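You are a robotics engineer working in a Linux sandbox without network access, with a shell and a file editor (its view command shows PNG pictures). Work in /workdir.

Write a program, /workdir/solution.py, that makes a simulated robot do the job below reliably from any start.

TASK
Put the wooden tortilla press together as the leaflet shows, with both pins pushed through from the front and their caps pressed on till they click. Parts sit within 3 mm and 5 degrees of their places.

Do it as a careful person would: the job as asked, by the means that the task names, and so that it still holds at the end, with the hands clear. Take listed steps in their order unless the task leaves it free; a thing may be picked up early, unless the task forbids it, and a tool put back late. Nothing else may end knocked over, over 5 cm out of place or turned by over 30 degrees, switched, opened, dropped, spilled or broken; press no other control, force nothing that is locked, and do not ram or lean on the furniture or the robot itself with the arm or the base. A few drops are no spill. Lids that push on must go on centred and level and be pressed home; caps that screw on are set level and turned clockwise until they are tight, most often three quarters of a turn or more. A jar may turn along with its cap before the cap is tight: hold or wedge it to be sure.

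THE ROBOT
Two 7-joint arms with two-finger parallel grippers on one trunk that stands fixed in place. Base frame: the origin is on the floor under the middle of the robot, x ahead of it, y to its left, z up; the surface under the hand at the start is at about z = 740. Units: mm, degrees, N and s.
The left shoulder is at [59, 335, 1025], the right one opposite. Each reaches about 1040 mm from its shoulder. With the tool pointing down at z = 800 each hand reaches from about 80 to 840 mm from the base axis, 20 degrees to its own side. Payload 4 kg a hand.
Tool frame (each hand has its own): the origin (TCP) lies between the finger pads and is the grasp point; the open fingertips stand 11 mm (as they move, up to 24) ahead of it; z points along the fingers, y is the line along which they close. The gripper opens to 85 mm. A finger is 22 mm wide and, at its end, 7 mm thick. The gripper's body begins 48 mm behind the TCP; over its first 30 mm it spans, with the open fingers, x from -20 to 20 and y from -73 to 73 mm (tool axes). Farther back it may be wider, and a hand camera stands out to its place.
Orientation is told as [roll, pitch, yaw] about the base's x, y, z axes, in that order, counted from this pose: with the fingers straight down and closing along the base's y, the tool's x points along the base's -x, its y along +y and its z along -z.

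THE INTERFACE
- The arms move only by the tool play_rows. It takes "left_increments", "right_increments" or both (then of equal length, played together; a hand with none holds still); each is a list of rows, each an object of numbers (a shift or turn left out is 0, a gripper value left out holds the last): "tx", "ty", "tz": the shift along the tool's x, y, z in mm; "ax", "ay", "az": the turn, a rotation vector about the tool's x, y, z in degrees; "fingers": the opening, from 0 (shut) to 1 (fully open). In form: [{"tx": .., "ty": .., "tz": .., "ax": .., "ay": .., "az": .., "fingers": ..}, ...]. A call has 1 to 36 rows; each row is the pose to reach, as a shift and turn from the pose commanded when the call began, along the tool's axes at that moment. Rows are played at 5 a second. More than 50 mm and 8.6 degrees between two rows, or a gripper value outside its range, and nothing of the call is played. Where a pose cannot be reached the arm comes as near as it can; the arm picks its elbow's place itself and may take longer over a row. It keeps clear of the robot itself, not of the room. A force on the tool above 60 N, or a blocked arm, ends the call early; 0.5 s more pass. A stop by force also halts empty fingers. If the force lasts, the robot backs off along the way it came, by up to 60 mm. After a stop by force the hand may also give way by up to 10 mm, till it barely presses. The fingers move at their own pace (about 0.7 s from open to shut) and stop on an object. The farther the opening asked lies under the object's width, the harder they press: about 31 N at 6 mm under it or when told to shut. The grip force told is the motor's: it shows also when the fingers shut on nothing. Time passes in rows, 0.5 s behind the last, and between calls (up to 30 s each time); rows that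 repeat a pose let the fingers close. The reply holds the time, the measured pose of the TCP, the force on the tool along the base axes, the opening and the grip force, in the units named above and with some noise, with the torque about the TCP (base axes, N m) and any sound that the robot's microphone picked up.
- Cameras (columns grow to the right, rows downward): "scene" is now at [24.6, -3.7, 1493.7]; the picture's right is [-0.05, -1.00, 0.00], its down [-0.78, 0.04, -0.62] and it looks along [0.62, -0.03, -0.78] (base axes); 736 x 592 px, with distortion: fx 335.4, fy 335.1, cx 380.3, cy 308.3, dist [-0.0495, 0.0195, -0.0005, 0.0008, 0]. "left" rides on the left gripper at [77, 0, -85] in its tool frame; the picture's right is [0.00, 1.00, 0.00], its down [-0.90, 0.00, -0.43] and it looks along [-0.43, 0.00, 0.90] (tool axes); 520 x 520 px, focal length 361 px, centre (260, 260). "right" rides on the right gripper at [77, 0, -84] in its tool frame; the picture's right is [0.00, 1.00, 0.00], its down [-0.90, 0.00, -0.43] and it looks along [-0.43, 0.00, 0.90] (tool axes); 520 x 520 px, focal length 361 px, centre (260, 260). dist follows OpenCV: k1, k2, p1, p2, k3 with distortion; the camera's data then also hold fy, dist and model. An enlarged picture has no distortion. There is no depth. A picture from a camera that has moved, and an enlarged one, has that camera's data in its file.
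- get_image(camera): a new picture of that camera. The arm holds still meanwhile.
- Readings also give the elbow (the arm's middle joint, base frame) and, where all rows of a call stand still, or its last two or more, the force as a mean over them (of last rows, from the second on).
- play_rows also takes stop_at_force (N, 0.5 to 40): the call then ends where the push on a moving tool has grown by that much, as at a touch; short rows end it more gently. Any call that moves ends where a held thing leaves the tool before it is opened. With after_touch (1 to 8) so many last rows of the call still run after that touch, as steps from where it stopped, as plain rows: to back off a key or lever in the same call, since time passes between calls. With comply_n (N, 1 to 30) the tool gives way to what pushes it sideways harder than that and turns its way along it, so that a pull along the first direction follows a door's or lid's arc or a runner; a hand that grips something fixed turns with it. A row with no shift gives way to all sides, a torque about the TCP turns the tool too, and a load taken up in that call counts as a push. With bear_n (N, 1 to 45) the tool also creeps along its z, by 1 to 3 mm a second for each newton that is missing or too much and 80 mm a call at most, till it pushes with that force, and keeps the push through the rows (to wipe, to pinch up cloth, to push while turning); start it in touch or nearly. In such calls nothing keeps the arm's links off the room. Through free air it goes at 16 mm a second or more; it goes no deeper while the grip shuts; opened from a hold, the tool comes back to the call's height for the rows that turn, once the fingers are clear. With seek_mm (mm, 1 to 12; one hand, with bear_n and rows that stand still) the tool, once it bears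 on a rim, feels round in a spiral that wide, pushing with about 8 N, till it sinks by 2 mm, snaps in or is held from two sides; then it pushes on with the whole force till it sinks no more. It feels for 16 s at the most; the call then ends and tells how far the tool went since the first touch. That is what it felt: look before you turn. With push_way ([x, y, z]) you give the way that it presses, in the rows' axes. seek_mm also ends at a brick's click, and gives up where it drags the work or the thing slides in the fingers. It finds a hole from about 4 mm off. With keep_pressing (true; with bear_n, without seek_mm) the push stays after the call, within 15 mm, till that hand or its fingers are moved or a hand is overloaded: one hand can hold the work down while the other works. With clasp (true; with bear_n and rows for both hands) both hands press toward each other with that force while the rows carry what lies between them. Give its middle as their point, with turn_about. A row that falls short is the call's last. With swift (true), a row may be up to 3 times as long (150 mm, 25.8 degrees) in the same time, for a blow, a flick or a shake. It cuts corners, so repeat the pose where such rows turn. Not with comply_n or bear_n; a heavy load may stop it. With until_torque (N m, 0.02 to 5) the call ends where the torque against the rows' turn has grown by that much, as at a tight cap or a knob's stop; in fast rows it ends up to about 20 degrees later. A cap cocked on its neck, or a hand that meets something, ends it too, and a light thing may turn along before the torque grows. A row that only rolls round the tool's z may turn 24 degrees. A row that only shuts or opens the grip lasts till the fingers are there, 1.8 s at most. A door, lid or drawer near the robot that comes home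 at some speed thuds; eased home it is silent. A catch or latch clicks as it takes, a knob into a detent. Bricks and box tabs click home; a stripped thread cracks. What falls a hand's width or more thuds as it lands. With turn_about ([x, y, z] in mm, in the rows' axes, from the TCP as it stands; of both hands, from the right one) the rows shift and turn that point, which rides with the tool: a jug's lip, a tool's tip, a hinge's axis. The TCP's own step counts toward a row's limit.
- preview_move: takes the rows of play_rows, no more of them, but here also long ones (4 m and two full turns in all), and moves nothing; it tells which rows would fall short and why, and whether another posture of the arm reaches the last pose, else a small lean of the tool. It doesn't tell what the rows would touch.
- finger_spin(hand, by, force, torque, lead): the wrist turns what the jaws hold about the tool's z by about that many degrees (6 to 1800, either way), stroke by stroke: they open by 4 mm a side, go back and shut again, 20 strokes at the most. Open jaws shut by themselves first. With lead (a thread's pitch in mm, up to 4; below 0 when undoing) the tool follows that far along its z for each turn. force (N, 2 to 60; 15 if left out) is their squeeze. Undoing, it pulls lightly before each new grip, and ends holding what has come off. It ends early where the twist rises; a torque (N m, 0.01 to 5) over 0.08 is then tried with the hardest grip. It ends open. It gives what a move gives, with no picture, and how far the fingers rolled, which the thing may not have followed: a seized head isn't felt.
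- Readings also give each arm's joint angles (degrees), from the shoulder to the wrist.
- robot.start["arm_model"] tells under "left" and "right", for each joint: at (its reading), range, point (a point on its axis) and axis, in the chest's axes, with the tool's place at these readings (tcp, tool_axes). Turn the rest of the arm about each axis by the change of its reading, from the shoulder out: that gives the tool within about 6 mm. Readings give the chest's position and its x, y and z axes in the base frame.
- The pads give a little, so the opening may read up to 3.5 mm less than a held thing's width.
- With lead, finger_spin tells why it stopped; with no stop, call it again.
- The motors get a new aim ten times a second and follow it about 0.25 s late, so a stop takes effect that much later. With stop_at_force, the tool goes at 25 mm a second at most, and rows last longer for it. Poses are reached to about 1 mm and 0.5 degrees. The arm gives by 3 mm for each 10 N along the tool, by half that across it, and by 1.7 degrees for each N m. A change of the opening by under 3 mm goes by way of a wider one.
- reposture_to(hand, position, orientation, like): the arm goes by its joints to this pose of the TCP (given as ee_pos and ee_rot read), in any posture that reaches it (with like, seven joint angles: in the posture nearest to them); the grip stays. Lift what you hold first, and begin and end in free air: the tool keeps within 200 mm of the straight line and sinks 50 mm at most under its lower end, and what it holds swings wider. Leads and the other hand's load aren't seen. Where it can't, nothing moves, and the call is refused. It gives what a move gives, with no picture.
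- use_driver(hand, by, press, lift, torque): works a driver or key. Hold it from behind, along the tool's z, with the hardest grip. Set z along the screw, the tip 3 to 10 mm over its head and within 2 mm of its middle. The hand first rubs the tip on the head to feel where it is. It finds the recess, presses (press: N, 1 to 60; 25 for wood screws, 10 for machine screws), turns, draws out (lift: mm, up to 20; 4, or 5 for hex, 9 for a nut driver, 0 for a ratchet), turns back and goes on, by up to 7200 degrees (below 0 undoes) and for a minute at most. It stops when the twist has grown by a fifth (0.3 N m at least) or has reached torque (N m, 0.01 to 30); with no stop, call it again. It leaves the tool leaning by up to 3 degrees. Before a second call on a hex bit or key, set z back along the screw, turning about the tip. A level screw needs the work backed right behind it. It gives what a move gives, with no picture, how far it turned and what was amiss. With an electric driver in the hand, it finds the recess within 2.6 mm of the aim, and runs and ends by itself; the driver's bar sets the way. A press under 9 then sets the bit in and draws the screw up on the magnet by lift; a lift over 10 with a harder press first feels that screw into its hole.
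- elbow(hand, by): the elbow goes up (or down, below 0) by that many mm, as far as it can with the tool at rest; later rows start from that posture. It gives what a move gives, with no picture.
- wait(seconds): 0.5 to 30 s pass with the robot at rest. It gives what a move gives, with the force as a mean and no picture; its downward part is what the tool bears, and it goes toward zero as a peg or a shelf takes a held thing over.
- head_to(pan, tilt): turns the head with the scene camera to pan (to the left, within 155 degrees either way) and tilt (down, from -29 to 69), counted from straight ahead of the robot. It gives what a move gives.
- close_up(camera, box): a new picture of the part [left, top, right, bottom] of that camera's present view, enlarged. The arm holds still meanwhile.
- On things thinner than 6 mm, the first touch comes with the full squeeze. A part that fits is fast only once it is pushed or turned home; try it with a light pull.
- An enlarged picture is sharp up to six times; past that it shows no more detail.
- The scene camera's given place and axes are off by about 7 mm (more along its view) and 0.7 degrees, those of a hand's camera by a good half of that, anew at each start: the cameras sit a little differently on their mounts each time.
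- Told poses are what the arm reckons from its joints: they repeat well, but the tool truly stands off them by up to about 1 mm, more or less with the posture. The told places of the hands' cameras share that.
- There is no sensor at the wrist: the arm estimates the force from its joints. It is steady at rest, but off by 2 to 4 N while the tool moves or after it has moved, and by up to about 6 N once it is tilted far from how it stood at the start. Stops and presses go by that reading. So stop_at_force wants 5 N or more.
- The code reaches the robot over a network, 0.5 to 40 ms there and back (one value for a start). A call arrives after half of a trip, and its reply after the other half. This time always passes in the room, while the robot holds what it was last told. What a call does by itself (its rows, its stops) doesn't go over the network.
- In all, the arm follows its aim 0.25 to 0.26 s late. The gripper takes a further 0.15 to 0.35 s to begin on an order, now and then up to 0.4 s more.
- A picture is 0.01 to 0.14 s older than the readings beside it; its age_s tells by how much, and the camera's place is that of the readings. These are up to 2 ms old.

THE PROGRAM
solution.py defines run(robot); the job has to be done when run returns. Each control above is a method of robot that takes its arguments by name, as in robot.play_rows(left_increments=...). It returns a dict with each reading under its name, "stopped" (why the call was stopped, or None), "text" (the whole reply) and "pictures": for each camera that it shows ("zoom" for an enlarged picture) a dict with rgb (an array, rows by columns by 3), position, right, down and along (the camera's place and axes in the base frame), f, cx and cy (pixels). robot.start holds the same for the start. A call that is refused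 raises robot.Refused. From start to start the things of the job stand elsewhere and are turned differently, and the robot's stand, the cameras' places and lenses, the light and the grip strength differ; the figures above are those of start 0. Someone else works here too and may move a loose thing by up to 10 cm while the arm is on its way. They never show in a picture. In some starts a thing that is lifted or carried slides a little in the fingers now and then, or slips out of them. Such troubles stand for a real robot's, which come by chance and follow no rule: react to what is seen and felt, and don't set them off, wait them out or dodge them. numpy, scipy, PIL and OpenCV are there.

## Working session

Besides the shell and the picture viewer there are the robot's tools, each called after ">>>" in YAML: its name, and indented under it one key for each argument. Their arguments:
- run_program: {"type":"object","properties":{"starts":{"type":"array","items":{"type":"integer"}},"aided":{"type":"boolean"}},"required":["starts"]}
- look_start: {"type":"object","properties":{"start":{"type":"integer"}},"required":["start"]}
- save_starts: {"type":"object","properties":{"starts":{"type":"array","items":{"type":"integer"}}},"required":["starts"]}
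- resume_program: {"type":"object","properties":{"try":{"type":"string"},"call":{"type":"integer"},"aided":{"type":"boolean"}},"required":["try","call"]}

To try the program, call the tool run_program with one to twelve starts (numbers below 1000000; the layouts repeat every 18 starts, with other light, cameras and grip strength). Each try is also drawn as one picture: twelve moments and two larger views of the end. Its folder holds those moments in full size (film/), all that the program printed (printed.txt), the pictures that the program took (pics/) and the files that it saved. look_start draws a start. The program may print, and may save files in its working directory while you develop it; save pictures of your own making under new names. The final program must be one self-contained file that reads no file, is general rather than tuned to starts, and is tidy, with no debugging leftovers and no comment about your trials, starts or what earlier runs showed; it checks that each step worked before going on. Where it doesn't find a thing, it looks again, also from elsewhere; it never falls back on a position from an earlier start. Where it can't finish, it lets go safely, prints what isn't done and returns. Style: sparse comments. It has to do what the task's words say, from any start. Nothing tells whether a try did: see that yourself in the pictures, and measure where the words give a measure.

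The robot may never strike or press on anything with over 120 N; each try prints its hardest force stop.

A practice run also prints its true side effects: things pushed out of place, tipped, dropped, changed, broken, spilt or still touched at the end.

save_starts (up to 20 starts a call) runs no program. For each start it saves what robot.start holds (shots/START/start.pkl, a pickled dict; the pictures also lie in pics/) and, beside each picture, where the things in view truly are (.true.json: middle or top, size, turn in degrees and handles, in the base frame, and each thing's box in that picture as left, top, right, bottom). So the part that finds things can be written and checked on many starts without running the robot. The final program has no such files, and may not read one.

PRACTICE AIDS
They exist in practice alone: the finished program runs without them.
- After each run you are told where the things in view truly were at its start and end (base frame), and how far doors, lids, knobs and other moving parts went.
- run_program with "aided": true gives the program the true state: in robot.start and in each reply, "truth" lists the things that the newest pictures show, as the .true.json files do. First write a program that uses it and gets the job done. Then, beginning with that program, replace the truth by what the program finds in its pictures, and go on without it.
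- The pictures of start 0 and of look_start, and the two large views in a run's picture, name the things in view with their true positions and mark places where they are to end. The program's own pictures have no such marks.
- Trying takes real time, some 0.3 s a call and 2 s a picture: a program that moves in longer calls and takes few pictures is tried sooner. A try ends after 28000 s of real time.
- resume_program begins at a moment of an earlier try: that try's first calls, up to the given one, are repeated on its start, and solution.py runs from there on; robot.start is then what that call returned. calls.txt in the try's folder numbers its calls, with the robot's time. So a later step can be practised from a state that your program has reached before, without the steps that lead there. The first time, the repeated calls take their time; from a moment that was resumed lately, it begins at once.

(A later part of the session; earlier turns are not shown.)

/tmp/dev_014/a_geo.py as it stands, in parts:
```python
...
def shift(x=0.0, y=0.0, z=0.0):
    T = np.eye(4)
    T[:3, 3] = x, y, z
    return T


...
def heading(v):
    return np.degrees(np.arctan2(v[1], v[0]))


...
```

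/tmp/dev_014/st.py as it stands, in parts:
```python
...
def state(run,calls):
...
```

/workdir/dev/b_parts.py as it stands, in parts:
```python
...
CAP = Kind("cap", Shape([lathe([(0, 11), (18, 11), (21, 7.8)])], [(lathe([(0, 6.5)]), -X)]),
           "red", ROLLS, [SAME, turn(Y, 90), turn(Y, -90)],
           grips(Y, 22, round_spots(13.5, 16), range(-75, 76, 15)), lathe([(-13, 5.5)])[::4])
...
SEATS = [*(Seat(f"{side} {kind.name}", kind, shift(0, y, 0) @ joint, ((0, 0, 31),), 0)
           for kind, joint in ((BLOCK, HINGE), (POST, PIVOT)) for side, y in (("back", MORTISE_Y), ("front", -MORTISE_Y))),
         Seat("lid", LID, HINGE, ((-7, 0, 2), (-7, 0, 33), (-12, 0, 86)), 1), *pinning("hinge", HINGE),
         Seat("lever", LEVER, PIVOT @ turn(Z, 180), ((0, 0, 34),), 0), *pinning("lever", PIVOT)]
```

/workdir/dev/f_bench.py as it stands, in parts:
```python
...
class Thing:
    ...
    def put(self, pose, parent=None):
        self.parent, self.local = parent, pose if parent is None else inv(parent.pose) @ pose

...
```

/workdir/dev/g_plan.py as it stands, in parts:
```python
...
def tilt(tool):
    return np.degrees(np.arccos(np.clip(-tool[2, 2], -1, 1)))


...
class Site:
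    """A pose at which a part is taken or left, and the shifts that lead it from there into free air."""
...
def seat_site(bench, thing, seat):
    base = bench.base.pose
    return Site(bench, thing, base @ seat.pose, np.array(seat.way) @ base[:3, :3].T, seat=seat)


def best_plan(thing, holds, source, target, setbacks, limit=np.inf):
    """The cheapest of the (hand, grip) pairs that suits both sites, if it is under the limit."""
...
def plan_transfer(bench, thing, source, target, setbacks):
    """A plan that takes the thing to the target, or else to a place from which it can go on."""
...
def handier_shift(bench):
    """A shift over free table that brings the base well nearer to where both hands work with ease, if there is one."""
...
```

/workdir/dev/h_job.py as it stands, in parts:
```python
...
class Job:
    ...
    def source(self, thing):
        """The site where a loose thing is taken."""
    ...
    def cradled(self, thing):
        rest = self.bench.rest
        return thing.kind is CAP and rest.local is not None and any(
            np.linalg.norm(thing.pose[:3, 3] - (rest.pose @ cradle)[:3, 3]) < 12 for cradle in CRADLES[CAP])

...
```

```bash
cd /workdir/dev; cat f_bench.py
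```

```text
# ---------------------------------------------------------------- knowing where things are

# How far a pose may be off, in mm along and degrees about x, y and z.
ON_TABLE = (12, 12, 1, 0.2, 0.2, 12)
ROUGHLY = (12, 12, 8, 1, 1, 12)
ANYHOW = (12, 12, 8, 12, 12, 12)
ROLLED = (12, 12, 1, 0.6, 0.6, 12)
HELD = (0.7, 0.4, 0.7, 0.5, 0.7, 0.5)
SLID = (3, 0.5, 3, 0.6, 6, 0.6)
NUDGED = (4, 4, 0.4, 0.1, 0.1, 2)
IN_SEAT = (2, 2, 1.5, 1.2, 1.2, 1.2)
ARM_ERROR = (0.3, 0.3, 0.3, 0.04, 0.04, 0.04)
SCENE_ERROR = (1, 1, 1.5, 0.04, 0.04, 0.1)
MOUNT_ERROR = (6, 6, 9, 0.7, 0.7, 0.7)


class Thing:
    """A thing on the table (no parent), in a hand or seated on the base; `local` is None while it is lost."""

    def __init__(self, kind):
        self.kind, self.parent, self.local = kind, None, None
        self.last_seen, self.tumbled = None, False

    @property
    def pose(self):
        return self.local if self.parent is None else self.parent.pose @ self.local

    @property
    def middle(self):
        return carry(self.pose, self.kind.shape.middle)

    @property
    def corners(self):
        return carry(self.pose, self.kind.shape.corners)

    def put(self, pose, parent=None):
        self.parent, self.local = parent, pose if parent is None else inv(parent.pose) @ pose

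    def lose(self):
        if self.local is not None:
            self.last_seen = self.pose
        self.parent, self.local, self.tumbled = None, None, bool(self.kind.grips)


def levelled(kind, pose):
    """The pose put flat on the table, with its place and heading kept."""
    x, y, _ = carry(pose, kind.shape.middle)
    lying = min((R @ S for R in kind.lyings for S in kind.alike), key=lambda R: np.linalg.norm(R[2, :3] - pose[2, :3]))
    T = turn(Z, heading((pose @ inv(lying))[:3, 0])) @ lying @ shift(*-kind.shape.middle)
    return shift(x, y, TABLE - carry(T, kind.shape.corners)[:, 2].min()) @ T


def unrolled(pose):
    """The same pose of a round thing, with its y axis level."""
    return pose @ turn(X, np.degrees(np.arctan2(-pose[2, 1], pose[2, 2])))


def nearest_alike(kind, pose, like):
    if kind.round:
        D = inv(pose) @ like
        return pose @ turn(X, np.degrees(np.arctan2(D[2, 1] - D[1, 2], D[1, 1] + D[2, 2])))
    return min((pose @ S for S in kind.alike), key=lambda T: apart(T, like)[1])


def misfit(seat, pose):
    """By how many mm along the base's axes, and by how many degrees, a pose on the base is off the seat."""
    return pose[:3, 3] - seat.pose[:3, 3], apart(pose, nearest_alike(seat.kind, seat.pose, pose))[1]


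def sits(seat, pose):
    offset, angle = misfit(seat, pose)
    return (np.abs(offset) < (2.2, 16 if seat.kind is PIN else 2.5, 2.2)).all() and angle < 3.5


def cube(point, half):
    return np.asarray(point) + box(*[(-half, half)] * 3)


class Bench:
    """The things on the table, and the looks that keep their poses true."""

    def __init__(self, robot):
        self.link = Link(robot)
        self.hands = [Hand(self.link, "left", 1), Hand(self.link, "right", -1)]
        self.scene = Camera(self.link, "scene")
        self.things = [Thing(kind) for kind in (BASE, LID, REST, LEVER, LEAFLET, POST, POST, BLOCK, BLOCK, PIN, PIN, CAP, CAP)]
        self.base, _, self.rest, _, self.leaflet = self.things[:5]
        self.table, self.calibrated = None, False

    def other(self, hand):
        return self.hands[hand is self.hands[0]]

    def known(self, *but):
        return [thing for thing in self.things if thing.local is not None and thing not in but]

    def bodies(self, *but):
        return [(thing.kind.shape, thing.pose) for thing in self.known(*but)]

    def tall(self):
        return [(TRUNK, SAME)] + [(LEAFLET.shape, thing.pose) for thing in self.known() if thing is self.leaflet]

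    def seat_under(self, kind, pose):
        """The seat that a part at this pose is in, fully or partly."""
        for seat in SEATS:
            if seat.kind is kind:
                offset, angle = misfit(seat, inv(self.base.pose) @ pose)
                way = np.array(seat.way[0])
                if angle < 12 and np.linalg.norm(offset - way * np.clip(offset @ way / (way @ way), 0, 1)) < 6:
                    return seat
        return None

    def look(self, camera, points=None):
        view = camera.shoot(points)
        view.screens = [body for hand in self.hands for body in hand.bodies()[:1 if hand is camera.hand else None]]
        LOG.view(self, view)  #DEV
        return view

    def measure(self, views, spreads, guesses=None, reach=5.0, jitters=None, camera=None):
        """Fits things, with what is seated on them, to the views; `poses` of the result holds their new local poses.

        Each view may be off by its jitter, and the mount of `camera` is measured too if that is given.
        """
        starts = {thing: (guesses or {}).get(thing, thing.local) for thing in spreads}
        pivots = {thing: (0, 0, 12) if thing.parent in self.hands else carry(starts[thing], thing.kind.shape.middle)
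                  for thing in spreads}
        shown = list(spreads) + [thing for thing in self.known(*spreads) if thing.parent in spreads]
        tools = {hand: hand.pose for hand in self.hands}

        def poses(x):
            return {thing: about(pivots[thing], nudge(v)) @ starts[thing] for thing, v in zip(spreads, x.reshape(-1, 6))}

        def layout(x):
            local, errors = poses(x), x.reshape(-1, 6)[len(spreads):]
            frames = {None: SAME, self.base: local.get(self.base, self.base.local), **tools}
            bodies = [(thing.kind.shape, frames[thing.parent] @ local.get(thing, thing.local)) for thing in shown]
            return [(view.told @ view.camera.mount @ nudge(errors[-1] + error), bodies) for view, error in zip(views, errors)]

        spread = [*spreads.values(), *(jitters or [np.zeros(6)] * len(views)), MOUNT_ERROR if camera else np.zeros(6)]
        fit = Fit(views, layout, np.hstack(spread), self.bodies(*shown), reach)
        fit.poses = poses(fit.x)
        fit.mount = camera and camera.mount @ nudge(fit.x[-6:])
        return fit

    def adopt(self, fit):
        for thing, local in fit.poses.items():
            thing.local = local
        LOG.fit(self, fit)  #DEV

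    def outline_table(self, view):
        blue = paint_maps(view, self.scene.white)["table"] > 0
        labels = cv2.connectedComponents(blue.astype(np.uint8))[1]
        pixels = view.project(box(np.arange(350, 800, 10), np.arange(-400, 400, 10), (TABLE,)))
        u, v = pixels[view.inside(pixels)].astype(int).T
        top = np.argwhere(labels == 1 + np.bincount(labels[v, u], minlength=2)[1:].argmax())[:, ::-1]
        rim = view.at_height(cv2.convexHull(top.astype(np.int32))[:, 0], TABLE)
        self.table = Solid(np.vstack([rim + 900 * Z, rim - 900 * Z]))

    def evidence(self, view, thing):
        """The paint maps, blanked where the robot or another thing accounts for them."""
        view.pose = view.told @ view.camera.mount
        maps = paint_maps(view, view.camera.white)
        blank = silhouette(view, solids_of(view.screens), 3)
        if view.camera is self.scene:
            top = Solid(np.vstack([self.table.points * (1, 1, 0) + z * Z for z in (TABLE - 1, TABLE)]))
            maps["any"] *= silhouette(view, [(top, SAME)])
        for other in self.known(thing):
            for solid, paint in other.kind.pieces[:len(other.kind.shape.solids)]:
                covered = silhouette(view, [(solid, other.pose)], 2)
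                if paint == "any":
                    blank |= covered
                for name in {paint, "any"}:
                    maps[name][covered] = 0
        return {name: np.where(blank, 0, m) for name, m in maps.items()}

    def agreement(self, view, thing, pose):
        """How well the colours bear out this pose (-1 to 1), and the share of the thing that is in sight."""
        maps = paint_maps(view, view.camera.white)
        eye, values, seen = view.pose[:3, 3], [], []
        for solid, paint in thing.kind.pieces[:len(thing.kind.shape.solids)]:
            blend = np.random.default_rng(0).dirichlet(np.full(len(solid.points), 1.5 / len(solid.points)), 60)
            points = carry(pose, blend @ solid.points)
            pixels = view.project(points)
            shown = view.inside(pixels) & ((points - eye) @ view.pose[:3, 2] > 15)
            shown &= ~hidden(points, eye, view.screens, 4) & ~hidden(points, eye, self.bodies(thing), -1)
            u, v = pixels[shown].round().astype(int).T
            values += list(np.max([maps[name][v, u] for name in {paint, thing.kind.pieces[-1][1]}], 0))
            seen += list(shown)
        return np.sum(values) / max(len(values), 5), np.mean(seen)

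    def floors(self, thing):
        """Heights that the thing may lie on, each with a test for the points over it."""
        others = [other for other in self.known(thing) if other.parent not in self.hands]
        flat = [other for other in others if other.kind in (BASE, LID, REST)]

        def over(other, grid, z):
            return other.kind.shape.solids[0].gap(carry(inv(other.pose), grid * (1, 1, 0) + z * Z))

        def free(grid):
            return np.all([self.table.gap(grid) < 0] + [over(other, grid, TABLE + 5) > 0 for other in flat], 0)

        yield TABLE, free
        for other in flat if thing.tumbled or thing.kind.round else ():
            top = carry(other.pose, other.kind.shape.solids[0].points)[:, 2].max()
            yield top, lambda grid, other=other, top=top: over(other, grid, top - 4) < 0

    def guesses(self, thing, views, middle, reach):
        """Scored poses round a point at which the colours of the views suggest the thing."""
        kind, found, guesses = thing.kind, [], []
        for view in views:
            maps = self.evidence(view, thing)
            for lying in kind.lyings if thing.tumbled else kind.lyings[:1]:
                for floor, allowed in self.floors(thing):
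                    found += search(view, maps, kind, lying, floor, np.asarray(middle, float), reach, allowed)
        for score, pose in sorted(found, key=lambda pair: -pair[0]):
            gaps = [apart(T @ shift(*kind.shape.middle), nearest_alike(kind, pose, T) @ shift(*kind.shape.middle))
                    for _, T in guesses]
            if score > 0.5 * max(pair[0] for pair in guesses[:1] or [(0,)]) and all(d > 15 or a > 20 for d, a in gaps):
                guesses.append((score, pose))
            if len(guesses) == (12 if thing.tumbled else 7):
                break
        if thing.tumbled:
            seats = [self.base.pose @ seat.pose for seat in SEATS if seat.kind is kind]
            for pose in [thing.last_seen if thing.local is None else thing.pose, *seats]:
                agreement = max(self.agreement(view, thing, pose)[0] for view in views)
                guesses += [(0.5 * agreement, pose)] * int(agreement > 0.2)
        return guesses

    def seek(self, thing, views, middle, reach, closer=None):
        """Searches the views round a point and fits the likeliest poses, on `closer` views if given."""
        kind, best, guesses = thing.kind, None, self.guesses(thing, views, middle, reach)
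        spreads = [self.freedom(thing)] + [ANYHOW] * thing.tumbled
        for (score, pose), spread in itertools.product(guesses, spreads):
            fit = self.measure(closer or views, {thing: spread}, {thing: pose}, max(5, kind.shape.radius / 12))
            fit.merit = fit.quality + 0.5 * score - 0.1 * (spread is ANYHOW)
            LOG.verbose and LOG.note('   try', round(score, 2), round(fit.quality, 2), fit.x[:6], [np.round(self.agreement(v, thing, fit.poses[thing]), 2) for v in fit.views], self.plausible(thing, fit))  #DEV
            if (fit.quality > (0.3 if kind is LEAFLET else 0.5) and (best is None or fit.merit > best.merit)
                    and self.plausible(thing, fit)):
                best = fit
        LOG.note('seek', kind.name, [round(float(g[0]), 2) for g in guesses], best and round(best.quality, 2))  #DEV
        if best is None:
            return False
        if thing.local is not None:
            best.poses[thing] = nearest_alike(kind, best.poses[thing], thing.local)
        self.adopt(best)
        return True

    def freedom(self, thing):
        if not self.calibrated or thing.kind is LEAFLET:
            return ROUGHLY
        return ROLLED if thing.kind.round else ON_TABLE

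    def plausible(self, thing, fit):
        """Whether the fitted pose shows the thing's colours and is not inside another thing."""
        pose = fit.poses[thing]
        looks = np.array([self.agreement(view, thing, pose) for view in fit.views])
        others = [other for other in self.known(thing) if other.parent is not thing]
        if self.calibrated and self.seat_under(thing.kind, pose):
            others = [other for other in others if other.kind is thing.kind]
        return (looks[:, 0] @ looks[:, 1] > 0.35 * looks[:, 1].sum()
                and all(clearance(thing.kind.shape, pose, other.kind.shape, other.pose) > -6 for other in others))

    def confirm(self, thing, views):
        """Refines a loose thing's pose, searching its surroundings if it has tumbled or been moved."""
        if not thing.tumbled:
            guess = thing.local if thing.kind.round else levelled(thing.kind, thing.local)
            fit = self.measure(views, {thing: self.freedom(thing)}, {thing: guess}, 8)
            if fit.quality > 0.72 and self.plausible(thing, fit):
                self.adopt(fit)
                return True
            LOG.fit(self, fit, 'rejected')  #DEV
            thing.tumbled = True
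        return self.seek(thing, views, thing.middle, 130)

    def review(self, view):
        """Notices loose things that are not where they were; finds them again or marks them as lost."""
        view.pose = view.told @ view.camera.mount
        for thing in self.known():
            if thing.parent is None and thing.kind is not LEAFLET:
                agreement, seen = self.agreement(view, thing, thing.pose)
                small = thing.kind.shape.radius * view.pixels_per_mm(thing.middle) < 25 and thing.kind.round
                if seen > 0.5 and agreement < 0.1 and not small:
                    LOG.note('review: missing', thing.kind.name, agreement, seen)  #DEV
                    if not self.seek(thing, [view], thing.middle, 130):
                        thing.lose()

    def tiles(self):
        """Enlarged scene pictures that together show the table."""
        return [self.look(self.scene, box((270, 950), (y - 230, y + 230), (TABLE, TABLE + 60))) for y in (380, 30, -320)]

    def survey(self, things):
        """Finds these things as they were laid out."""
        whole = self.look(self.scene)
        self.scene.white = table_colour(whole)
        self.outline_table(whole)
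        tiles = self.tiles()
        for thing in things:
            views = tiles if thing.kind in (BLOCK, POST) else [whole]
            self.seek(thing, views, (650, 50, TABLE), 700, [whole] if thing.kind is LEAFLET else tiles)

    def stock_rest(self):
        """Expects the pins and caps in the cradles of their rest."""
        for kind, cradles in CRADLES.items() if self.rest.local is not None else ():
            for thing, cradle in zip([thing for thing in self.things if thing.kind is kind], cradles):
                thing.put(self.rest.pose @ cradle)
```

```bash
cd /workdir/dev; cat g_plan.py; cat t_plan.py st.py fake.py gset.py
```

```text
# ---------------------------------------------------------------- planning

CRUISE = TABLE + 140
PARK = np.array([-72, 4.5, 3.6, 95.5, 0, 80, 135.0])

# A leg is a chain of tool poses from a stance out into free air, with the arm's postures along it.
Leg = namedtuple("Leg", "poses postures")
Stance = namedtuple("Stance", "cost tool empty laden backing", defaults=(None, None))
Plan = namedtuple("Plan", "cost thing hand grip source target onward", defaults=(None,))


def tilt(tool):
    return np.degrees(np.arccos(np.clip(-tool[2, 2], -1, 1)))


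def lowest(tool, width, load=None):
    balls = hand_balls(width)
    z = (carry(tool, balls[:, :3])[:, 2] - balls[:, 3]).min()
    return min(z, carry(tool @ load[1], load[0].corners)[:, 2].min() - 3) if load else z


def aloft(hand, tool, width, load=None):
    """The tool raised over all the parts, and drawn in a little so as to stay within reach."""
    inward = unit((hand.arm.shoulder - tool[:3, 3]) * (1, 1, 0))
    return shift(*(max(0.0, CRUISE - lowest(tool, width, load)) * (Z + 0.3 * inward))) @ tool


def crowding(shapes, tools, bodies):
    """A cost for how near (shape, pose in the tool, margin) triples come to the table and to the bodies."""
    gaps = np.full(len(bodies) + 1, 12.0)
    for T, (shape, local, margin) in itertools.product(tools, shapes):
        pose = T @ local
        gaps[-1] = min(gaps[-1], carry(pose, shape.corners)[:, 2].min() - TABLE - margin)
        for i, body in enumerate(bodies):
            extra = margin + 12 * (body[0] is LEAFLET.shape)
            gaps[i] = clearance(shape, pose, *body, gaps[i] + extra) - extra
        if gaps.min() < 1.2:
            return np.inf
    return 0.5 * ((1 - gaps / 12) ** 2).sum()


def hand_shapes(width):
    return [(gripper(round(width)), SAME, 0), (WRIST, SAME, 7)]


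def ball_gaps(balls, bodies=(), other=None):
    """The least gap between an arm's balls and each body, and then another arm's balls."""
    centres, radii = balls
    gaps = [(shape.gap(carry(inv(T), centres)) - radii).min() for shape, T in bodies]
    if other:
        between = cdist(centres.reshape(-1, 3), other[0].reshape(-1, 3))
        gaps.append((between - np.tile(radii, len(centres))[:, None] - np.tile(other[1], len(other[0]))).min())
    return np.array(gaps)


def ease(hand, tool):
    """The least that it can cost to hold the tool like this."""
    postures = hand.arm.postures(tool) if tilt(tool) < 78 else ()
    return hand.arm.strain(postures).min() + 0.5 * (tilt(tool) / 45) ** 2 if len(postures) else np.inf


def stances(hand, tool, ways):
    """Stances at the tool pose from which the arm can follow each of the ways, the easiest first."""
    postures = hand.arm.postures(tool)
    for q in postures[np.argsort(hand.arm.strain(postures))[:7]] if len(postures) else ():
        legs = []
        for poses in ways:
            chain = hand.arm.follow(q, [tool, *tween([tool, *poses], 45)])
            if chain is None or ball_gaps(hand.balls(chain), [(TRUNK, SAME)])[0] < 10:
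                break
            legs.append(Leg(poses, chain))
        else:
            strain = hand.arm.strain(np.vstack([leg.postures for leg in legs]))
            yield Stance((strain[0] + strain.max()) / 2 + 0.5 * (tilt(tool) / 45) ** 2, tool, *legs)


class Site:
    """A pose at which a part is taken or left, and the shifts that lead it from there into free air."""

    def __init__(self, bench, thing, pose, way=(40 * Z,), taken=False, level=False, seat=None):
        kind = thing.kind
        self.bench, self.kind, self.way, self.seat = bench, kind, way, seat
        self.spare = 16 if taken else 8
        self.bodies = bench.bodies(thing)
        self.loose = [(other.kind.shape, other.pose) for other in bench.known(thing, bench.base, bench.rest)
                      if other.parent is None]
        pose = unrolled(pose) if kind.round else pose
        self.poses = [pose @ S for S in kind.alike] if seat or kind.round and not level else [pose]
        self.leans = (0, 7, -7, 14, -14) if taken and not level and kind in (LID, LEVER) else (0,)
        self.options, self.stance, self.backings = map(functools.cache, (self.options, self.stance, self.backings))

    def options(self, hand, grip):
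        """(Least cost, part pose, lean) for a grip, the cheapest first."""
        out = [(ease(hand, pose @ grip.pose @ turn(X, lean)) + abs(lean) / 5, pose, lean)
               for pose in self.poses for lean in self.leans]
        return sorted((option for option in out if option[0] < np.inf), key=lambda option: option[0])

    def least(self, hand, grip):
        return min((option[0] for option in self.options(hand, grip.lead)), default=np.inf)

    def stance(self, hand, grip):
        best = None
        for least, pose, lean in self.options(hand, grip.lead):
            if best and least > best.cost - 0.1:
                break
            stance = self.try_out(hand, grip, pose, pose @ grip.pose @ turn(X, lean))
            if stance and (not best or stance.cost + abs(lean) / 5 < best.cost):
                best = stance._replace(cost=stance.cost + abs(lean) / 5)
        return best

    def try_out(self, hand, grip, pose, tool):
        opening, load = grip.width + self.spare, (self.kind.shape, inv(grip.pose))
        empty, laden = [tool @ shift(0, 0, -70)], [shift(*offset) @ tool for offset in self.way]
        empty.append(aloft(hand, empty[-1], opening))
        laden.append(aloft(hand, laden[-1], grip.width, load))
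        cost = crowding(hand_shapes(grip.width), [tool, *tween([tool, *laden], 25)], self.bodies)
        if cost < np.inf:
            cost = max(cost, crowding(hand_shapes(opening), [tool, *tween([tool, *empty], 18)], self.bodies))
        if cost == np.inf or min(clearance(shape, tool, self.kind.shape, pose) - margin
                                 for shape, _, margin in hand_shapes(grip.width + 12)) < 1:
            return None
        if self.seat:
            cost += crowding([(*load, 0)], tween([tool, *laden], 25), self.loose)
            cost += self.blindness(hand, grip, shift(*self.way[self.seat.hover]) @ tool)
        for stance in stances(hand, tool, (empty, laden)) if cost < np.inf else ():
            if self.seat and self.kind is CAP:
                backing = self.backing(hand, grip, stance)
                if backing is None:
                    continue
                stance = stance._replace(backing=backing, cost=stance.cost + backing.cost)
            return stance._replace(cost=stance.cost + cost)
        return None

    def blindness(self, hand, grip, tool):
        """A cost if the hand's camera can't see the part's leading end from here."""
        eye, pose = tool @ hand.camera.seat, tool @ inv(grip.pose)
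        spots = carry(pose, self.kind.key)
        shown = hand.camera.first.inside(hand.camera.first.project(spots, eye), 25)
        shown &= ~hidden(spots, eye[:3, 3], [(gripper(grip.width), tool), (self.kind.shape, pose), *self.bodies], -0.5)
        return 2.0 * (1 - min(1.0, 2 * shown.mean()))

    def backing(self, hand, grip, stance):
        """The other hand's best stance behind the pin's head that keeps clear of this one."""
        other = self.bench.other(hand)
        balls = hand.balls(np.vstack([stance.empty.postures, stance.laden.postures]), grip.width + self.spare)
        for backing in self.backings(other):
            gap = ball_gaps(other.balls(backing.empty.postures, 0), other=balls)[0]
            if gap > 15:
                return backing._replace(cost=backing.cost + max(0.0, 1 - gap / 50))
        return None

    def backings(self, hand):
        """Stances in which the shut fingertips touch the head of the pin that is to be capped."""
        head = self.poses[0] @ shift(-CAP_DEPTH - 22, 0, 2)
        tip, out = box((-11, 11), (-7, 7), (fingertip(0),)), []
        for bearing, slope, roll in itertools.product(range(-60, 61, 30), range(15, 76, 15), range(0, 360, 90)):
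            way = turn(Z, bearing) @ turn(Y, -slope) @ turn(Z, roll) @ DOWN
            corners = carry(way, tip)
            tool = head @ shift(*-corners[corners[:, 0] > corners[:, 0].max() - 1].mean(0)) @ way
            back = shift(*(-22 * head[:3, 0])) @ tool
            poses = [back, back @ shift(0, 0, -50), aloft(hand, back @ shift(0, 0, -50), 0)]
            if ease(hand, tool) < np.inf:
                cost = crowding(hand_shapes(0), [shift(*(-3 * head[:3, 0])) @ tool, *tween([tool, *poses], 22)],
                                [body for body in self.bodies if body[0] is not PIN.shape]) + (bearing / 60) ** 2
                found = itertools.islice(stances(hand, tool, [poses]), 3) if cost < np.inf else ()
                out += [stance._replace(cost=stance.cost + cost) for stance in found]
        return sorted(out, key=lambda stance: stance.cost)


def seat_site(bench, thing, seat):
    base = bench.base.pose
    return Site(bench, thing, base @ seat.pose, np.array(seat.way) @ base[:3, :3].T, seat=seat)


def best_plan(thing, holds, source, target, setbacks, limit=np.inf):
    """The cheapest of the (hand, grip) pairs that suits both sites, if it is under the limit."""
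    options, best = [], None
    for hand, grip in holds:
        extra = grip.cost + 1.5 * setbacks[hand, grip.lead]
        if source.least(hand, grip) + extra < limit:
            options.append((source.least(hand, grip) + target.least(hand, grip) + extra, extra, hand, grip))
    for least, extra, hand, grip in sorted(options, key=lambda option: option[0]):
        if least >= limit - 0.3:
            break
        start = source.stance(hand, grip)
        end = start and start.cost + target.least(hand, grip) + extra < limit and target.stance(hand, grip)
        if end and start.cost + end.cost + extra < limit:
            limit = start.cost + end.cost + extra
            best = Plan(limit, thing, hand, grip, start, end)
    return best


def spare_poses(bench, thing):
    """Poses on free parts of the table to put a thing down at, the handiest first."""
    kind, bodies, given = thing.kind, bench.bodies(thing), []
    grid = box(np.arange(300, 800, 25), np.arange(-525, 526, 25), (TABLE,))
    margin = 60 if kind.round else 22
    for spot, yaw in itertools.product(grid[np.argsort(np.linalg.norm(grid - (440, 0, 0), axis=1))],
                                       range(0, 180 if kind in (BLOCK, POST) else 360, 45)):
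        if all(yaw != turned or np.linalg.norm(spot - place) > 110 for place, turned in given):
            pose = levelled(kind, shift(*spot) @ turn(Z, yaw) @ shift(*-kind.shape.middle))
            if (bench.table.gap(carry(pose, kind.shape.corners)).max() < -margin
                    and all(clearance(kind.shape, pose, *body, margin + 1) > margin for body in bodies)):
                given.append((spot, yaw))
                yield pose


def plan_transfer(bench, thing, source, target, setbacks):
    """A plan that takes the thing to the target, or else to a place from which it can go on."""
    holds = list(itertools.product(bench.hands, thing.kind.grips))
    best = best_plan(thing, holds, source, target, setbacks)
    limit, tried = best.cost - 3 if best else np.inf, 0
    for pose in spare_poses(bench, thing) if limit > 6 else ():
        onward = best_plan(thing, holds, Site(bench, thing, pose, taken=True, level=True), target, setbacks, limit - 1)
        first = onward and best_plan(thing, holds, source, Site(bench, thing, pose, level=True), setbacks,
                                     limit - onward.cost)
        if first:
            limit = first.cost + onward.cost
            best = first._replace(cost=limit + 3, onward=onward)
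        tried += best is not None
        if tried == 16:
            break
    return best


def handier_shift(bench):
    """A shift over free table that brings the base well nearer to where both hands work with ease, if there is one."""
    base, middle = bench.base.pose, np.array([520, 0])
    loose = [(thing.kind.shape, thing.pose) for thing in bench.known(bench.base) if thing.parent is None]
    room = [clearance(BASE.shape, base, *body, 25) - 1 for body in loose]

    def gain(offset):
        return np.linalg.norm(base[:2, 3] - middle) - np.linalg.norm(base[:2, 3] + offset[:2] - middle)

    offsets = box(range(-105, 106, 15), range(-105, 106, 15), (0,))
    for offset in sorted(offsets, key=lambda offset: 0.3 * np.linalg.norm(offset) - gain(offset)):
        if gain(offset) > 25 and all(clearance(BASE.shape, T, *body, 25) > gap
                                     for T in tween([base, shift(*offset) @ base], 15) for body, gap in zip(loose, room)):
            return offset
    return None


def vantages(bench, hand, point, distance):
    """(Cost, posture, tool) triples with which the hand's camera looks at the point from over all the parts."""
    out = []
    for slant, roll in itertools.product([0 * X, *(a * turn(Z, b)[:3, 0] for a in (22, 42) for b in range(0, 360, 60))],
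                                         range(0, 360, 40)):
        tool = shift(*point) @ turn(slant) @ turn(Z, roll) @ DOWN @ shift(0, 0, -distance) @ inv(hand.camera.seat)
        tool = aloft(hand, tool, hand.width)
        postures = hand.arm.postures(tool)
        if len(postures) and tilt(tool) < 55:
            strain = hand.arm.strain(postures)
            q = postures[strain.argmin()]
            if ball_gaps(hand.balls(q[None]), bench.tall()).min() > 35:
                out.append((strain.min() + 0.5 * (tilt(tool) / 45) ** 2, q, tool))
    return out


def route(bench, hand, goal):
    """Postures that lead to the goal over all the parts, clear of the leaflet, the trunk and the other arm."""
    start, other = hand.joints, bench.other(hand)
    theirs = other.balls(other.joints[None], load=other.burden())

    def gaps(postures):
        centres, radii = balls = hand.balls(postures, load=hand.burden())
        return np.r_[ball_gaps(balls, bench.tall(), theirs) - 35, (centres[..., 2] - radii).min() - CRUISE + 12]

    def free(a, b):
        return (gaps(np.linspace(a, b, int(np.abs(b - a).max() / 3) + 3)) >= wanted).all()

    def swings(a, b):
        path = hand.arm.forward(np.linspace(a, b, 15))[0][:, :3, 3]
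        off = np.linalg.norm(path - np.linspace(path[0], path[-1], 15), axis=1).max()
        if off < 170 and path[:, 2].min() > min(path[0, 2], path[-1, 2]) - 35:
            return [b]
        return swings(a, (a + b) / 2) + swings((a + b) / 2, b)

    if gaps(goal[None])[-2] < -35:
        raise Trouble(f"the {other.name} arm is in the way")
    wanted = np.minimum(0, gaps(np.array([start, goal])) - 5)
    if free(start, goal):
        return swings(start, goal)
    chance, found = np.random.default_rng(0), []
    for spread in np.linspace(4, 40, 500):
        via = start + (goal - start) * np.sort(chance.uniform(0.1, 0.9, (1 + (spread > 20), 1)), 0)
        via += chance.normal(0, spread, 7) * (1, 0.7, 1, 0.7, 1, 0.7, 1)
        stops = [start, *via, goal]
        if hand.arm.room(via).min() > 6 and (gaps(via) >= wanted).all() and all(map(free, stops, stops[1:])):
            found.append(stops)
            if len(found) == 4:
                break
    if not found:
        raise Trouble(f"the {hand.name} arm has no free way")
    stops = min(found, key=lambda stops: np.linalg.norm(np.diff(stops, axis=0), axis=1).sum())
    return [q for a, b in itertools.pairwise(stops) for q in swings(a, b)]
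import os; os.environ['OMP_NUM_THREADS']=os.environ['OPENBLAS_NUM_THREADS']='1'
from fake import *
os.chdir('/tmp/w')
G=load('a_geo','b_parts','c_vis','c_search','d_kin','e_hand','f_bench','g_plan','x_log'); globals().update(G)
def mk(s):
    b=Bench(Fake(s)); parked(G,b); L,P=pickle.load(open(f'/tmp/w/survey{s}.pkl','rb')); b.table=Solid(P)
    for t,l in zip(b.things,L): t.local=levelled(t.kind,l) if t.kind not in (PIN,CAP) else l
    k=9
    for kind in (PIN,CAP):
        for c in CRADLES[kind]: b.things[k].local=b.rest.pose@c@shift(21 if kind is CAP else 0); k+=1
    if b.base.pose[0,1]<0: b.base.local=b.base.local@turn(Z,180)
    return b
if __name__=='__main__':
  for s in map(int,sys.argv[1:]):
    b=mk(s); out=[]; t0=time.time()
    for seat in SEATS:
        t1=time.time(); txt=''
        for rep in range(3):
            plans=[plan_transfer(b,t,Site(b,t,t.pose,taken=True),seat_site(b,t,seat),Counter()) for t in b.things if t.kind is seat.kind and t.parent is None]
            p=min([p for p in plans if p],key=lambda p:p.cost,default=None)
            if p is None: txt+='NONE'; t=[t for t in b.things if t.kind is seat.kind and t.parent is None][0]; break
            t=p.thing; txt+=f'{p.hand.name[0]}{p.cost:.1f}/{tilt(p.source.tool):.0f}>{tilt(p.target.tool):.0f}'+(f'b{tilt(p.target.backing.tool):.0f}' if p.target.backing else '')
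            if not p.onward: break
            t.put(p.target.tool@inv(p.grip.pose)); txt+='+'
        t.put(b.base.pose@seat.pose,b.base); out.append(f'{txt} ({time.time()-t1:.0f})')
    print(s,f'yaw {heading(b.base.pose[:3,0]):.0f}',' | '.join(out),flush=True)
import os; os.environ['OMP_NUM_THREADS']=os.environ['OPENBLAS_NUM_THREADS']='1'
from fake import *
import zlib
os.makedirs('/tmp/w',exist_ok=True); os.chdir('/tmp/w')
G=load('a_geo','b_parts','c_vis','c_search','d_kin','e_hand','f_bench','g_plan','h_job','x_log'); globals().update(G)
def state(run,calls):
    f,=glob.glob(f'/workdir/runs/{run}/state/{calls}.z'); d=pickle.loads(zlib.decompress(open(f,'rb').read()))
    class R: start=d['start']; Refused=Refused
    job=Job(R()); b=job.bench; b.link.readings=d['readings']; b.table=Solid(d['table']); b.calibrated=True
    for t,(l,p,tu,ls) in zip(b.things,d['things']): t.local,t.parent,t.tumbled,t.last_seen=l,b.base if p else None,tu,ls
    for c,(m,w) in zip((b.scene,b.hands[0].camera,b.hands[1].camera),d['cams']): c.mount,c.white=m,w
    job.filled={k:b.things[i] for k,i in d['filled'].items()}; job.begun=d['begun'] and b.things[d['begun']]
    for h in b.hands: h.aim=h.pose
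    return job,b
def picture(run,name):
    f,=glob.glob(f'/workdir/runs/{run}/pics/{name}*.png'); j=json.load(open(f[:-3]+'json')); j['rgb']=np.array(Image.open(f).convert('RGB')); return j
def overlay(v,bodies,u,w,r,size=640,gain=1.0):
    im=cv2.resize(np.clip(v.rgb[w-r:w+r,u-r:u+r]*gain,0,255).astype(np.uint8),(size,size),interpolation=cv2.INTER_CUBIC); k=size/2/r
    for j,(sh,T) in enumerate(bodies):
        p,_=outline(v,sh,T,bodies[:j]+bodies[j+1:])
        for a,b in v.project(carry(T,p)): cv2.circle(im,(int(((a-u+r+.5)*k-.5)*16),int(((b-w+r+.5)*k-.5)*16)),20,(0,255,0),-1,cv2.LINE_AA,4)
    return im
from lib import *
class Refused(Exception): pass
class Fake:
    Refused=Refused
    def __init__(s,n):
        s.start=pickle.load(open(f'/workdir/shots/{n}/start.pkl','rb')); s.L=survey_log(n); s.k=0
    def get_image(s,camera): return dict(pictures={camera:s.L[0]['pic']},text='',truth=s.L[0]['truth'])
    def close_up(s,camera,box):
        s.k+=1; return dict(pictures={'zoom':s.L[1+(s.k-1)%3]['pic']},text='',truth=s.L[0]['truth'])
def parked(G,bench):
    r=dict(bench.link.readings); bench.link.readings=r
    for h in bench.hands: setq(G,h,np.array([-72,4.5,3.6,95.5,0,80,135.]))
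def setq(G,h,q,T=None):
    r=h.link.readings; T=h.arm.tool_at(q) if T is None else T
    r[h.name+'_joint angles']=list(q); r[h.name+'_ee_pos']=list(T[:3,3]); r[h.name+'_ee_rot']=list(G['Rotation'].from_matrix((T@G['DOWN'])[:3,:3]).as_euler('xyz',degrees=True))
from st import *
import re
def cases(prefix):
    for d in sorted(glob.glob(f'/workdir/runs/{prefix}_start*')):
        run=d.split('/')[-1]; L=open(d+'/log.txt').read().split('\n'); pics=[f[:3] for f in sorted(os.listdir(d+'/pics')) if f.endswith('png') and f[:3]!='000']
        cur=None
        for i,l in enumerate(L):
            if 'ADVANCE' in l:
                if cur and cur['g']: yield cur
                c=int(l[1:].split()[0]); cur=None
            if 'PLAN' in l:
                m=re.search(r'PLAN (.*) (left|right) .* grip \[(.*?)\] \[(.*?)\]',l)
                cur=dict(run=run,c=c,seat=m[1],hand=m[2],p=np.fromstring(m[3],sep=' '),x=np.fromstring(m[4],sep=' '),g=[])
            m=re.match(r'\s+(.*?) at \[(.*?)\] .* ERR \[(.*?)\] tyaw (\S+) tilt (\S+)',l)
            if m and cur is not None and 'base at' in L[i-1]:
                ns=[pics[int(n)-1] for n in re.findall(r"'[a-z]+(\d+)'",L[i-1])]
                cur['g'].append(dict(pics=ns,true=np.fromstring(m[2],sep=' ')-np.fromstring(m[3],sep=' '),tilt=float(m[5]),verify='VERIFY' in L[i+1]))
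        if cur and cur['g']: yield cur
def setup(case):
    job,b=state(case['run'],case['c']); seat=next(s for s in SEATS if s.name==case['seat']); h=b.hands[case['hand']=='right']
    g=min(seat.kind.grips,key=lambda g:np.linalg.norm(g.pose[:3,3]-case['p'])+10*np.linalg.norm(g.pose[:3,0]-case['x']))
    free=[t for t in b.things if t.kind is seat.kind and t.parent is None]
    t=job.begun if job.begun in free else free[0]
    for o in free: o.local=None
    h.load,h.grip=t,g; t.parent,t.local=h,inv(g.pose); h.link.readings=dict(h.link.readings)
    return job,b,h,t,seat
def views_of(case,G_,b,h):
    vs=[View(picture(case['run'],n),c) for n,c in zip(G_['pics'],(h.camera,b.scene))]
    tool=vs[0].told@inv(h.camera.seat); P=h.arm.postures(tool); q=P[h.arm.strain(P).argmin()] if len(P) else h.joints
    setq(G,h,q,tool); h.link.readings[h.name+'_width']=h.grip.width+8*G_['verify']; setq(G,b.other(h),PARK)
    for v in vs: v.screens=[x for hh in b.hands for x in hh.bodies()[:1 if hh is v.camera.hand else None]]
    return vs
```

```bash
cd /workdir/dev; export PYTHONPATH=$PYTHONPATH:.; ls /tmp/w/survey*.pkl | wc -l; (timeout 560 python3 t_plan.py 8 9 13 > /tmp/p1.txt 2>&1 &); timeout 560 python3 t_plan.py 3 5 11 > /tmp/p2.txt 2>&1; sleep 5; cat /tmp/p1.txt /tmp/p2.txt; cat x_log.py; cat sl.sh
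```

```text
18
Traceback (most recent call last):
  File "/workdir/dev/t_plan.py", line 4, in <module>
    G=load('a_geo','b_parts','c_vis','c_search','d_kin','e_hand','f_bench','g_plan','x_log'); globals().update(G)
  File "/workdir/dev/lib.py", line 5, in load
    exec(''.join(open(f'/workdir/dev/{f}.py').read() for f in fs),G)
    ~~~~^^^^^^^^^^^^^^^^^^^^^^^^^^^^^^^^^^^^^^^^^^^^^^^^^^^^^^^^^^^^
  File "<string>", line 1541, in <module>
NameError: name 'Job' is not defined
Traceback (most recent call last):
  File "/workdir/dev/t_plan.py", line 4, in <module>
    G=load('a_geo','b_parts','c_vis','c_search','d_kin','e_hand','f_bench','g_plan','x_log'); globals().update(G)
  File "/workdir/dev/lib.py", line 5, in load
    exec(''.join(open(f'/workdir/dev/{f}.py').read() for f in fs),G)
    ~~~~^^^^^^^^^^^^^^^^^^^^^^^^^^^^^^^^^^^^^^^^^^^^^^^^^^^^^^^^^^^^
  File "<string>", line 1541, in <module>
NameError: name 'Job' is not defined


import os, pickle, time
np.set_printoptions(precision=2, suppress=True, linewidth=220)
class Log:
    def __init__(s): s.f = None; s.n = 0; s.truth = None; s.t0 = time.time(); s.link = None; s.pics = True; s.calls = 0; s.verbose = False
    def note(s, *a):
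        if s.f is None: s.f = open('log.txt', 'w')
        t = s.link.readings['time'] if s.link else 0
        print(f'[{s.calls} t{t:.0f}]', *[np.round(x, 2) if isinstance(x, float) else x for x in a], file=s.f, flush=True)
    def view(s, bench, view): s.n += 1; view.n = s.n; view.truth = s.truth
    def true_poses(s, kind, truth):
        out = []
        for t in truth or ():
            n = t['name'].split()[-1]
            if n == kind.name.split()[-1]: out.append(t)
        return out
    def fit(s, bench, fit, tag=''):
        parts = []
        for i, (thing, local) in enumerate(fit.poses.items()):
            P = local if thing.parent is None else thing.parent.pose @ local
            m = carry(P, thing.kind.shape.middle); txt = f'{thing.kind.name} at {m.round(1)} yaw {heading(P[:3,0]):.1f} dx {fit.x[6*i:6*i+6].round(1)} sd {fit.doubt[6*i:6*i+6].round(1)} sh {fit.share[i]:.2f}/{fit.count[:,i].sum():.0f}'
            tr = s.true_poses(thing.kind, getattr(fit.views[0], 'truth', None))
            if tr:
                t = min(tr, key=lambda t: np.linalg.norm(t['centre'] - m)); txt += f" ERR {(m - t['centre']).round(1)} tyaw {t['yaw']} tilt {t['tilt']}"
            parts.append(txt)
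        s.note('fit', tag, [f'{v.camera.name}{getattr(v,"n","")}' for v in fit.views], f'q {fit.quality:.2f}', (fit.hits.sum(1) / np.maximum(fit.count.sum(1), 1)).round(2), '\n      '.join(parts))
        if s.pics:
            os.makedirs('fits', exist_ok=True)
            for v, (pose, bodies) in zip(fit.views, fit.layout(fit.x)):
                im = np.ascontiguousarray(v.rgb[..., ::-1]).copy(); v.pose = pose; any_ = False
                for j, (sh, T) in enumerate(bodies):
                    p, w = outline(v, sh, T, fit.others + bodies[:j] + bodies[j + 1:])
                    for a, b in v.project(carry(T, p)): any_ = True; cv2.circle(im, (int(a * 16), int(b * 16)), 14, (0, 0, 255) if tag else (0, 255, 0), -1, cv2.LINE_AA, 4)
                if any_: cv2.imwrite(f'fits/{getattr(v,"n",0):03d}_{v.camera.name}_{list(fit.poses)[0].kind.name.split()[-1]}{tag[:1]}.jpg', im)
    def sight(s, bench, fit):
        seated = [t for t in bench.known(bench.base) if t.parent is bench.base]
        s.note('   sight', fit.x[[0, 1, 5]].round(1), 'shares', ' '.join(f'{t.kind.name.split()[-1]}:{a:.2f}/{n:.0f}' for t, a, n in zip([bench.base] + seated, fit.share, fit.count.sum(0))))
LOG = Log()
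_call = Link.call
def _logged(self, control, **a):
    LOG.link = self
    try: r = _call(self, control, **a)
    except Trouble as t: LOG.note('REFUSED', t); raise
    LOG.calls += 1
    if r.get('truth') is not None: LOG.truth = r['truth']
    extra = [l for l in r['text'].split('\n') if l.startswith('heard') or 'out of reach' in l]
    if r.get('stopped') or extra: LOG.note('   !', control, r.get('stopped'), extra)
    return r
Link.call = _logged
import zlib, base64, traceback
cv2.setNumThreads(1)
RESUME = None
def _dump(job):
    b = job.bench; T = b.things
    st = dict(LOG.start); st['pictures'] = {k: {**p, 'rgb': np.zeros_like(p['rgb'])} for k, p in st['pictures'].items()}
    d = dict(start=st, things=[(t.local, t.parent is b.base, t.tumbled, t.last_seen) for t in T], table=b.table.points, calls=LOG.calls, n=LOG.n,
             cams=[(c.mount, c.white) for c in (b.scene, b.hands[0].camera, b.hands[1].camera)], filled={k: T.index(t) for k, t in job.filled.items()},
             begun=job.begun and T.index(job.begun), readings={k: v for k, v in b.link.readings.items() if k != 'pictures'})
    os.makedirs('state', exist_ok=True); open(f'state/{LOG.calls}.z', 'wb').write(zlib.compress(pickle.dumps(d)))
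_advance = Job.advance
def _adv(self, seat):
    LOG.note('=== ADVANCE', seat.name, 'real', round(time.time() - LOG.t0), 'cpu', round(time.process_time())); _dump(self); return _advance(self, seat)
Job.advance = _adv
def run(robot):
    LOG.start = robot.start
    try:
        if RESUME:
            d = pickle.loads(zlib.decompress(base64.b64decode(RESUME))); LOG.start = d['start']; LOG.calls = d['calls']; LOG.n = d['n']
            class R:
                start = d['start']
                def __getattr__(s, k): return getattr(robot, k)
            job = Job(R()); b = job.bench; b.link.readings = d['readings']; b.table = Solid(d['table']); b.calibrated = True
            for t, (l, p, tu, ls) in zip(b.things, d['things']): t.local, t.parent, t.tumbled, t.last_seen = l, b.base if p else None, tu, ls
            for c, (m, w) in zip((b.scene, b.hands[0].camera, b.hands[1].camera), d['cams']): c.mount, c.white = m, w
            job.filled = {k: b.things[i] for k, i in d['filled'].items()}; job.begun = d['begun'] and b.things[d['begun']]
            job.ready = True
        else: job = Job(robot)
        job.run()
    except Exception:
        LOG.note(traceback.format_exc()); print(traceback.format_exc()[-900:])
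    LOG.note('END real', round(time.time() - LOG.t0), 'cpu', round(time.process_time()))
#!/bin/bash
# compact view of a log
sed -E 's/np.float32//g; s/  +/ /g; s/ sd \[[^]]*\]//; s/base at \[[^]]*\] yaw [-0-9.]+ /base /; s/ tyaw 68.0 tilt 0//; s/ at \[[ 0-9.-]*\] yaw/ yaw/; s/\(left hand\)|\(right hand\)//; s/the force on the tool changed.*/force/; s/-0\. /0 /g; s/ 0\. / 0 /g' "$@"
```

```bash
cd /workdir/dev; export PYTHONPATH=$PYTHONPATH:.; sed -i "s/'g_plan','x_log')/'g_plan','h_job','x_log')/" t_plan.py t_survey.py; (timeout 560 python3 t_plan.py 8 9 13 > /tmp/p1.txt 2>&1 &); timeout 560 python3 t_plan.py 3 5 11 > /tmp/p2.txt 2>&1; sleep 20; cat /tmp/p1.txt /tmp/p2.txt
```

```text
8 yaw -90 l1.1/15>15 (0) | l0.9/15>15 (0) | l2.8/45>45 (0) | l1.5/30>30 (0) | r5.4/0>0+r1.7/10>10 (4) | r2.8/15>21 (4) | r8.2/0>0+l4.3/15>21b30 (41) | l1.9/30>30 (0) | r1.4/15>15 (5) | r3.1/15>33b30 (5)
9 yaw -103 l5.4/15>15+r1.9/30>30 (5) | l6.0/15>15+r1.6/15>15 (2) | r2.5/30>30 (0) | r3.5/45>45 (0) | r4.2/10>10+r0.6/10>10 (4) | r2.3/15>15 (4) | r4.8/15>21b30 (6) | l7.1/15>15+r3.0/15>15 (4) | r1.3/15>15 (5) | r2.9/0>30b30 (4)
3 yaw -81 l0.5/0>0 (0) | l0.6/0>0 (0) | l0.7/15>15 (0) | l1.1/15>15 (0) | r0.3/10>10 (0) | r4.0/15>15 (8) | r2.6/0>15b15 (13) | l0.9/15>15 (0) | r3.0/15>15 (7) | r2.8/0>30b15 (11)
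5 yaw -177 r0.9/15>15 (0) | l2.1/15>15 (0) | l1.0/15>15 (0) | l0.9/15>15 (0) | r2.7/10>10 (1) | r4.3/0>15 (6) | r2.5/0>15b30 (6) | r3.5/15>15 (1) | r2.2/15>21 (6) | r1.5/0>15b15 (5)
11 yaw -74 l0.8/15>15 (0) | l0.8/15>15 (0) | l1.8/30>30 (0) | l1.7/30>30 (0) | r2.5/12>10 (0) | r1.8/15>15 (6) | r4.1/15>21b30 (9) | l1.7/15>15 (0) | r1.5/15>21 (6) | r3.9/15>15b45 (5)
```

```bash
cd /workdir/dev; export PYTHONPATH=$PYTHONPATH:.; ls ../runs/014_start9/state | sort -n | tr '\n' ' '; cat > /tmp/t1.py <<'E'
from st import *
job,b=state('014_start9',244)
for t in b.things:
    if t.last_seen is not None and np.ndim(t.last_seen)==1: t.last_seen=None
print(job.filled.keys(), b.base.pose[:3,3], heading(b.base.pose[:3,0]))
t0=time.time(); off=handier_shift(b); print('offset',off,time.time()-t0)
start=b.base.pose; handle=job.filled['lid']; sites=[]
for pose in (shift(*off)@start,start):
    b.base.put(pose); sites.insert(0,Site(b,handle,handle.pose,[Z],taken=True,level=True))
plan=best_plan(handle,itertools.product(b.hands,handle.kind.grips),*sites,Counter()); print(plan and (plan.hand.name,plan.cost,tilt(plan.source.tool)),time.time()-t0)
seat=next(s for s in SEATS if s.name not in job.filled); print(seat.name)
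for pose in (start,shift(*off)@start):
    b.base.put(pose)
    for t in b.things:
        if t.kind is CAP and not job.cradled(t):
            p=plan_transfer(b,t,job.source(t),seat_site(b,t,seat),Counter()); print(p and (p.hand.name,p.cost,bool(p.onward),(p.onward or p).target.cost),time.time()-t0)
E
timeout 550 python3 /tmp/t1.py
```

```text
33.z 47.z 70.z 94.z 118.z 138.z 160.z 175.z 201.z 231.z 242.z 244.z 245.z 246.z 247.z 248.z 249.z 250.z 251.z 252.z 253.z dict_keys(['back hinge block', 'front hinge block', 'back lever post', 'front lever post', 'lid', 'hinge pin']) [ 740.34 -102.84  769.33] -101.39588066895921
offset [-75.  15.   0.] 0.019692420959472656
('right', np.float64(0.5774678295130572), np.float64(10.214843276778568)) 0.10218691825866699
hinge cap
None 35.63227701187134
('right', np.float64(4.096962814741586), False, np.float64(3.0475099488749215)) 40.66948127746582
```

```bash
cd /workdir/dev; python3 build.py; cat build.py; python3 -m pyflakes ../solution.py 2>&1 | head
```

```text
2110 lines
import sys,glob,base64,builtins,symtable
final='final' in sys.argv
parts=['a_geo','b_parts','c_vis','c_search','d_kin','e_hand','f_bench','g_plan','h_job']+([] if final else ['x_log'])
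s=''.join(open(f'/workdir/dev/{p}.py').read() for p in parts)
if final: s=''.join(l for l in s.splitlines(True) if not l.rstrip().endswith('#DEV'))
if 'resume' in sys.argv:
    f,=glob.glob(f'/workdir/runs/{sys.argv[2]}*/state/{sys.argv[3]}.z'); s+=f"RESUME = {base64.b64encode(open(f,'rb').read())!r}\n"
if 'extra' in sys.argv: s+=open('/workdir/dev/x_extra.py').read()
top=symtable.symtable(s,'solution.py','exec'); names={x.get_name() for x in top.get_symbols() if x.is_assigned() or x.is_imported()}|set(dir(builtins))
def walk(t):
    for x in t.get_symbols():
        if x.is_global() and x.is_referenced() and x.get_name() not in names: print('UNDEFINED',x.get_name(),'in',t.get_name())
    for c in t.get_children(): walk(c)
walk(top)
open('/workdir/solution.py','w').write(s); print(len(s.splitlines()),'lines')
python3.13: No module named pyflakes
```

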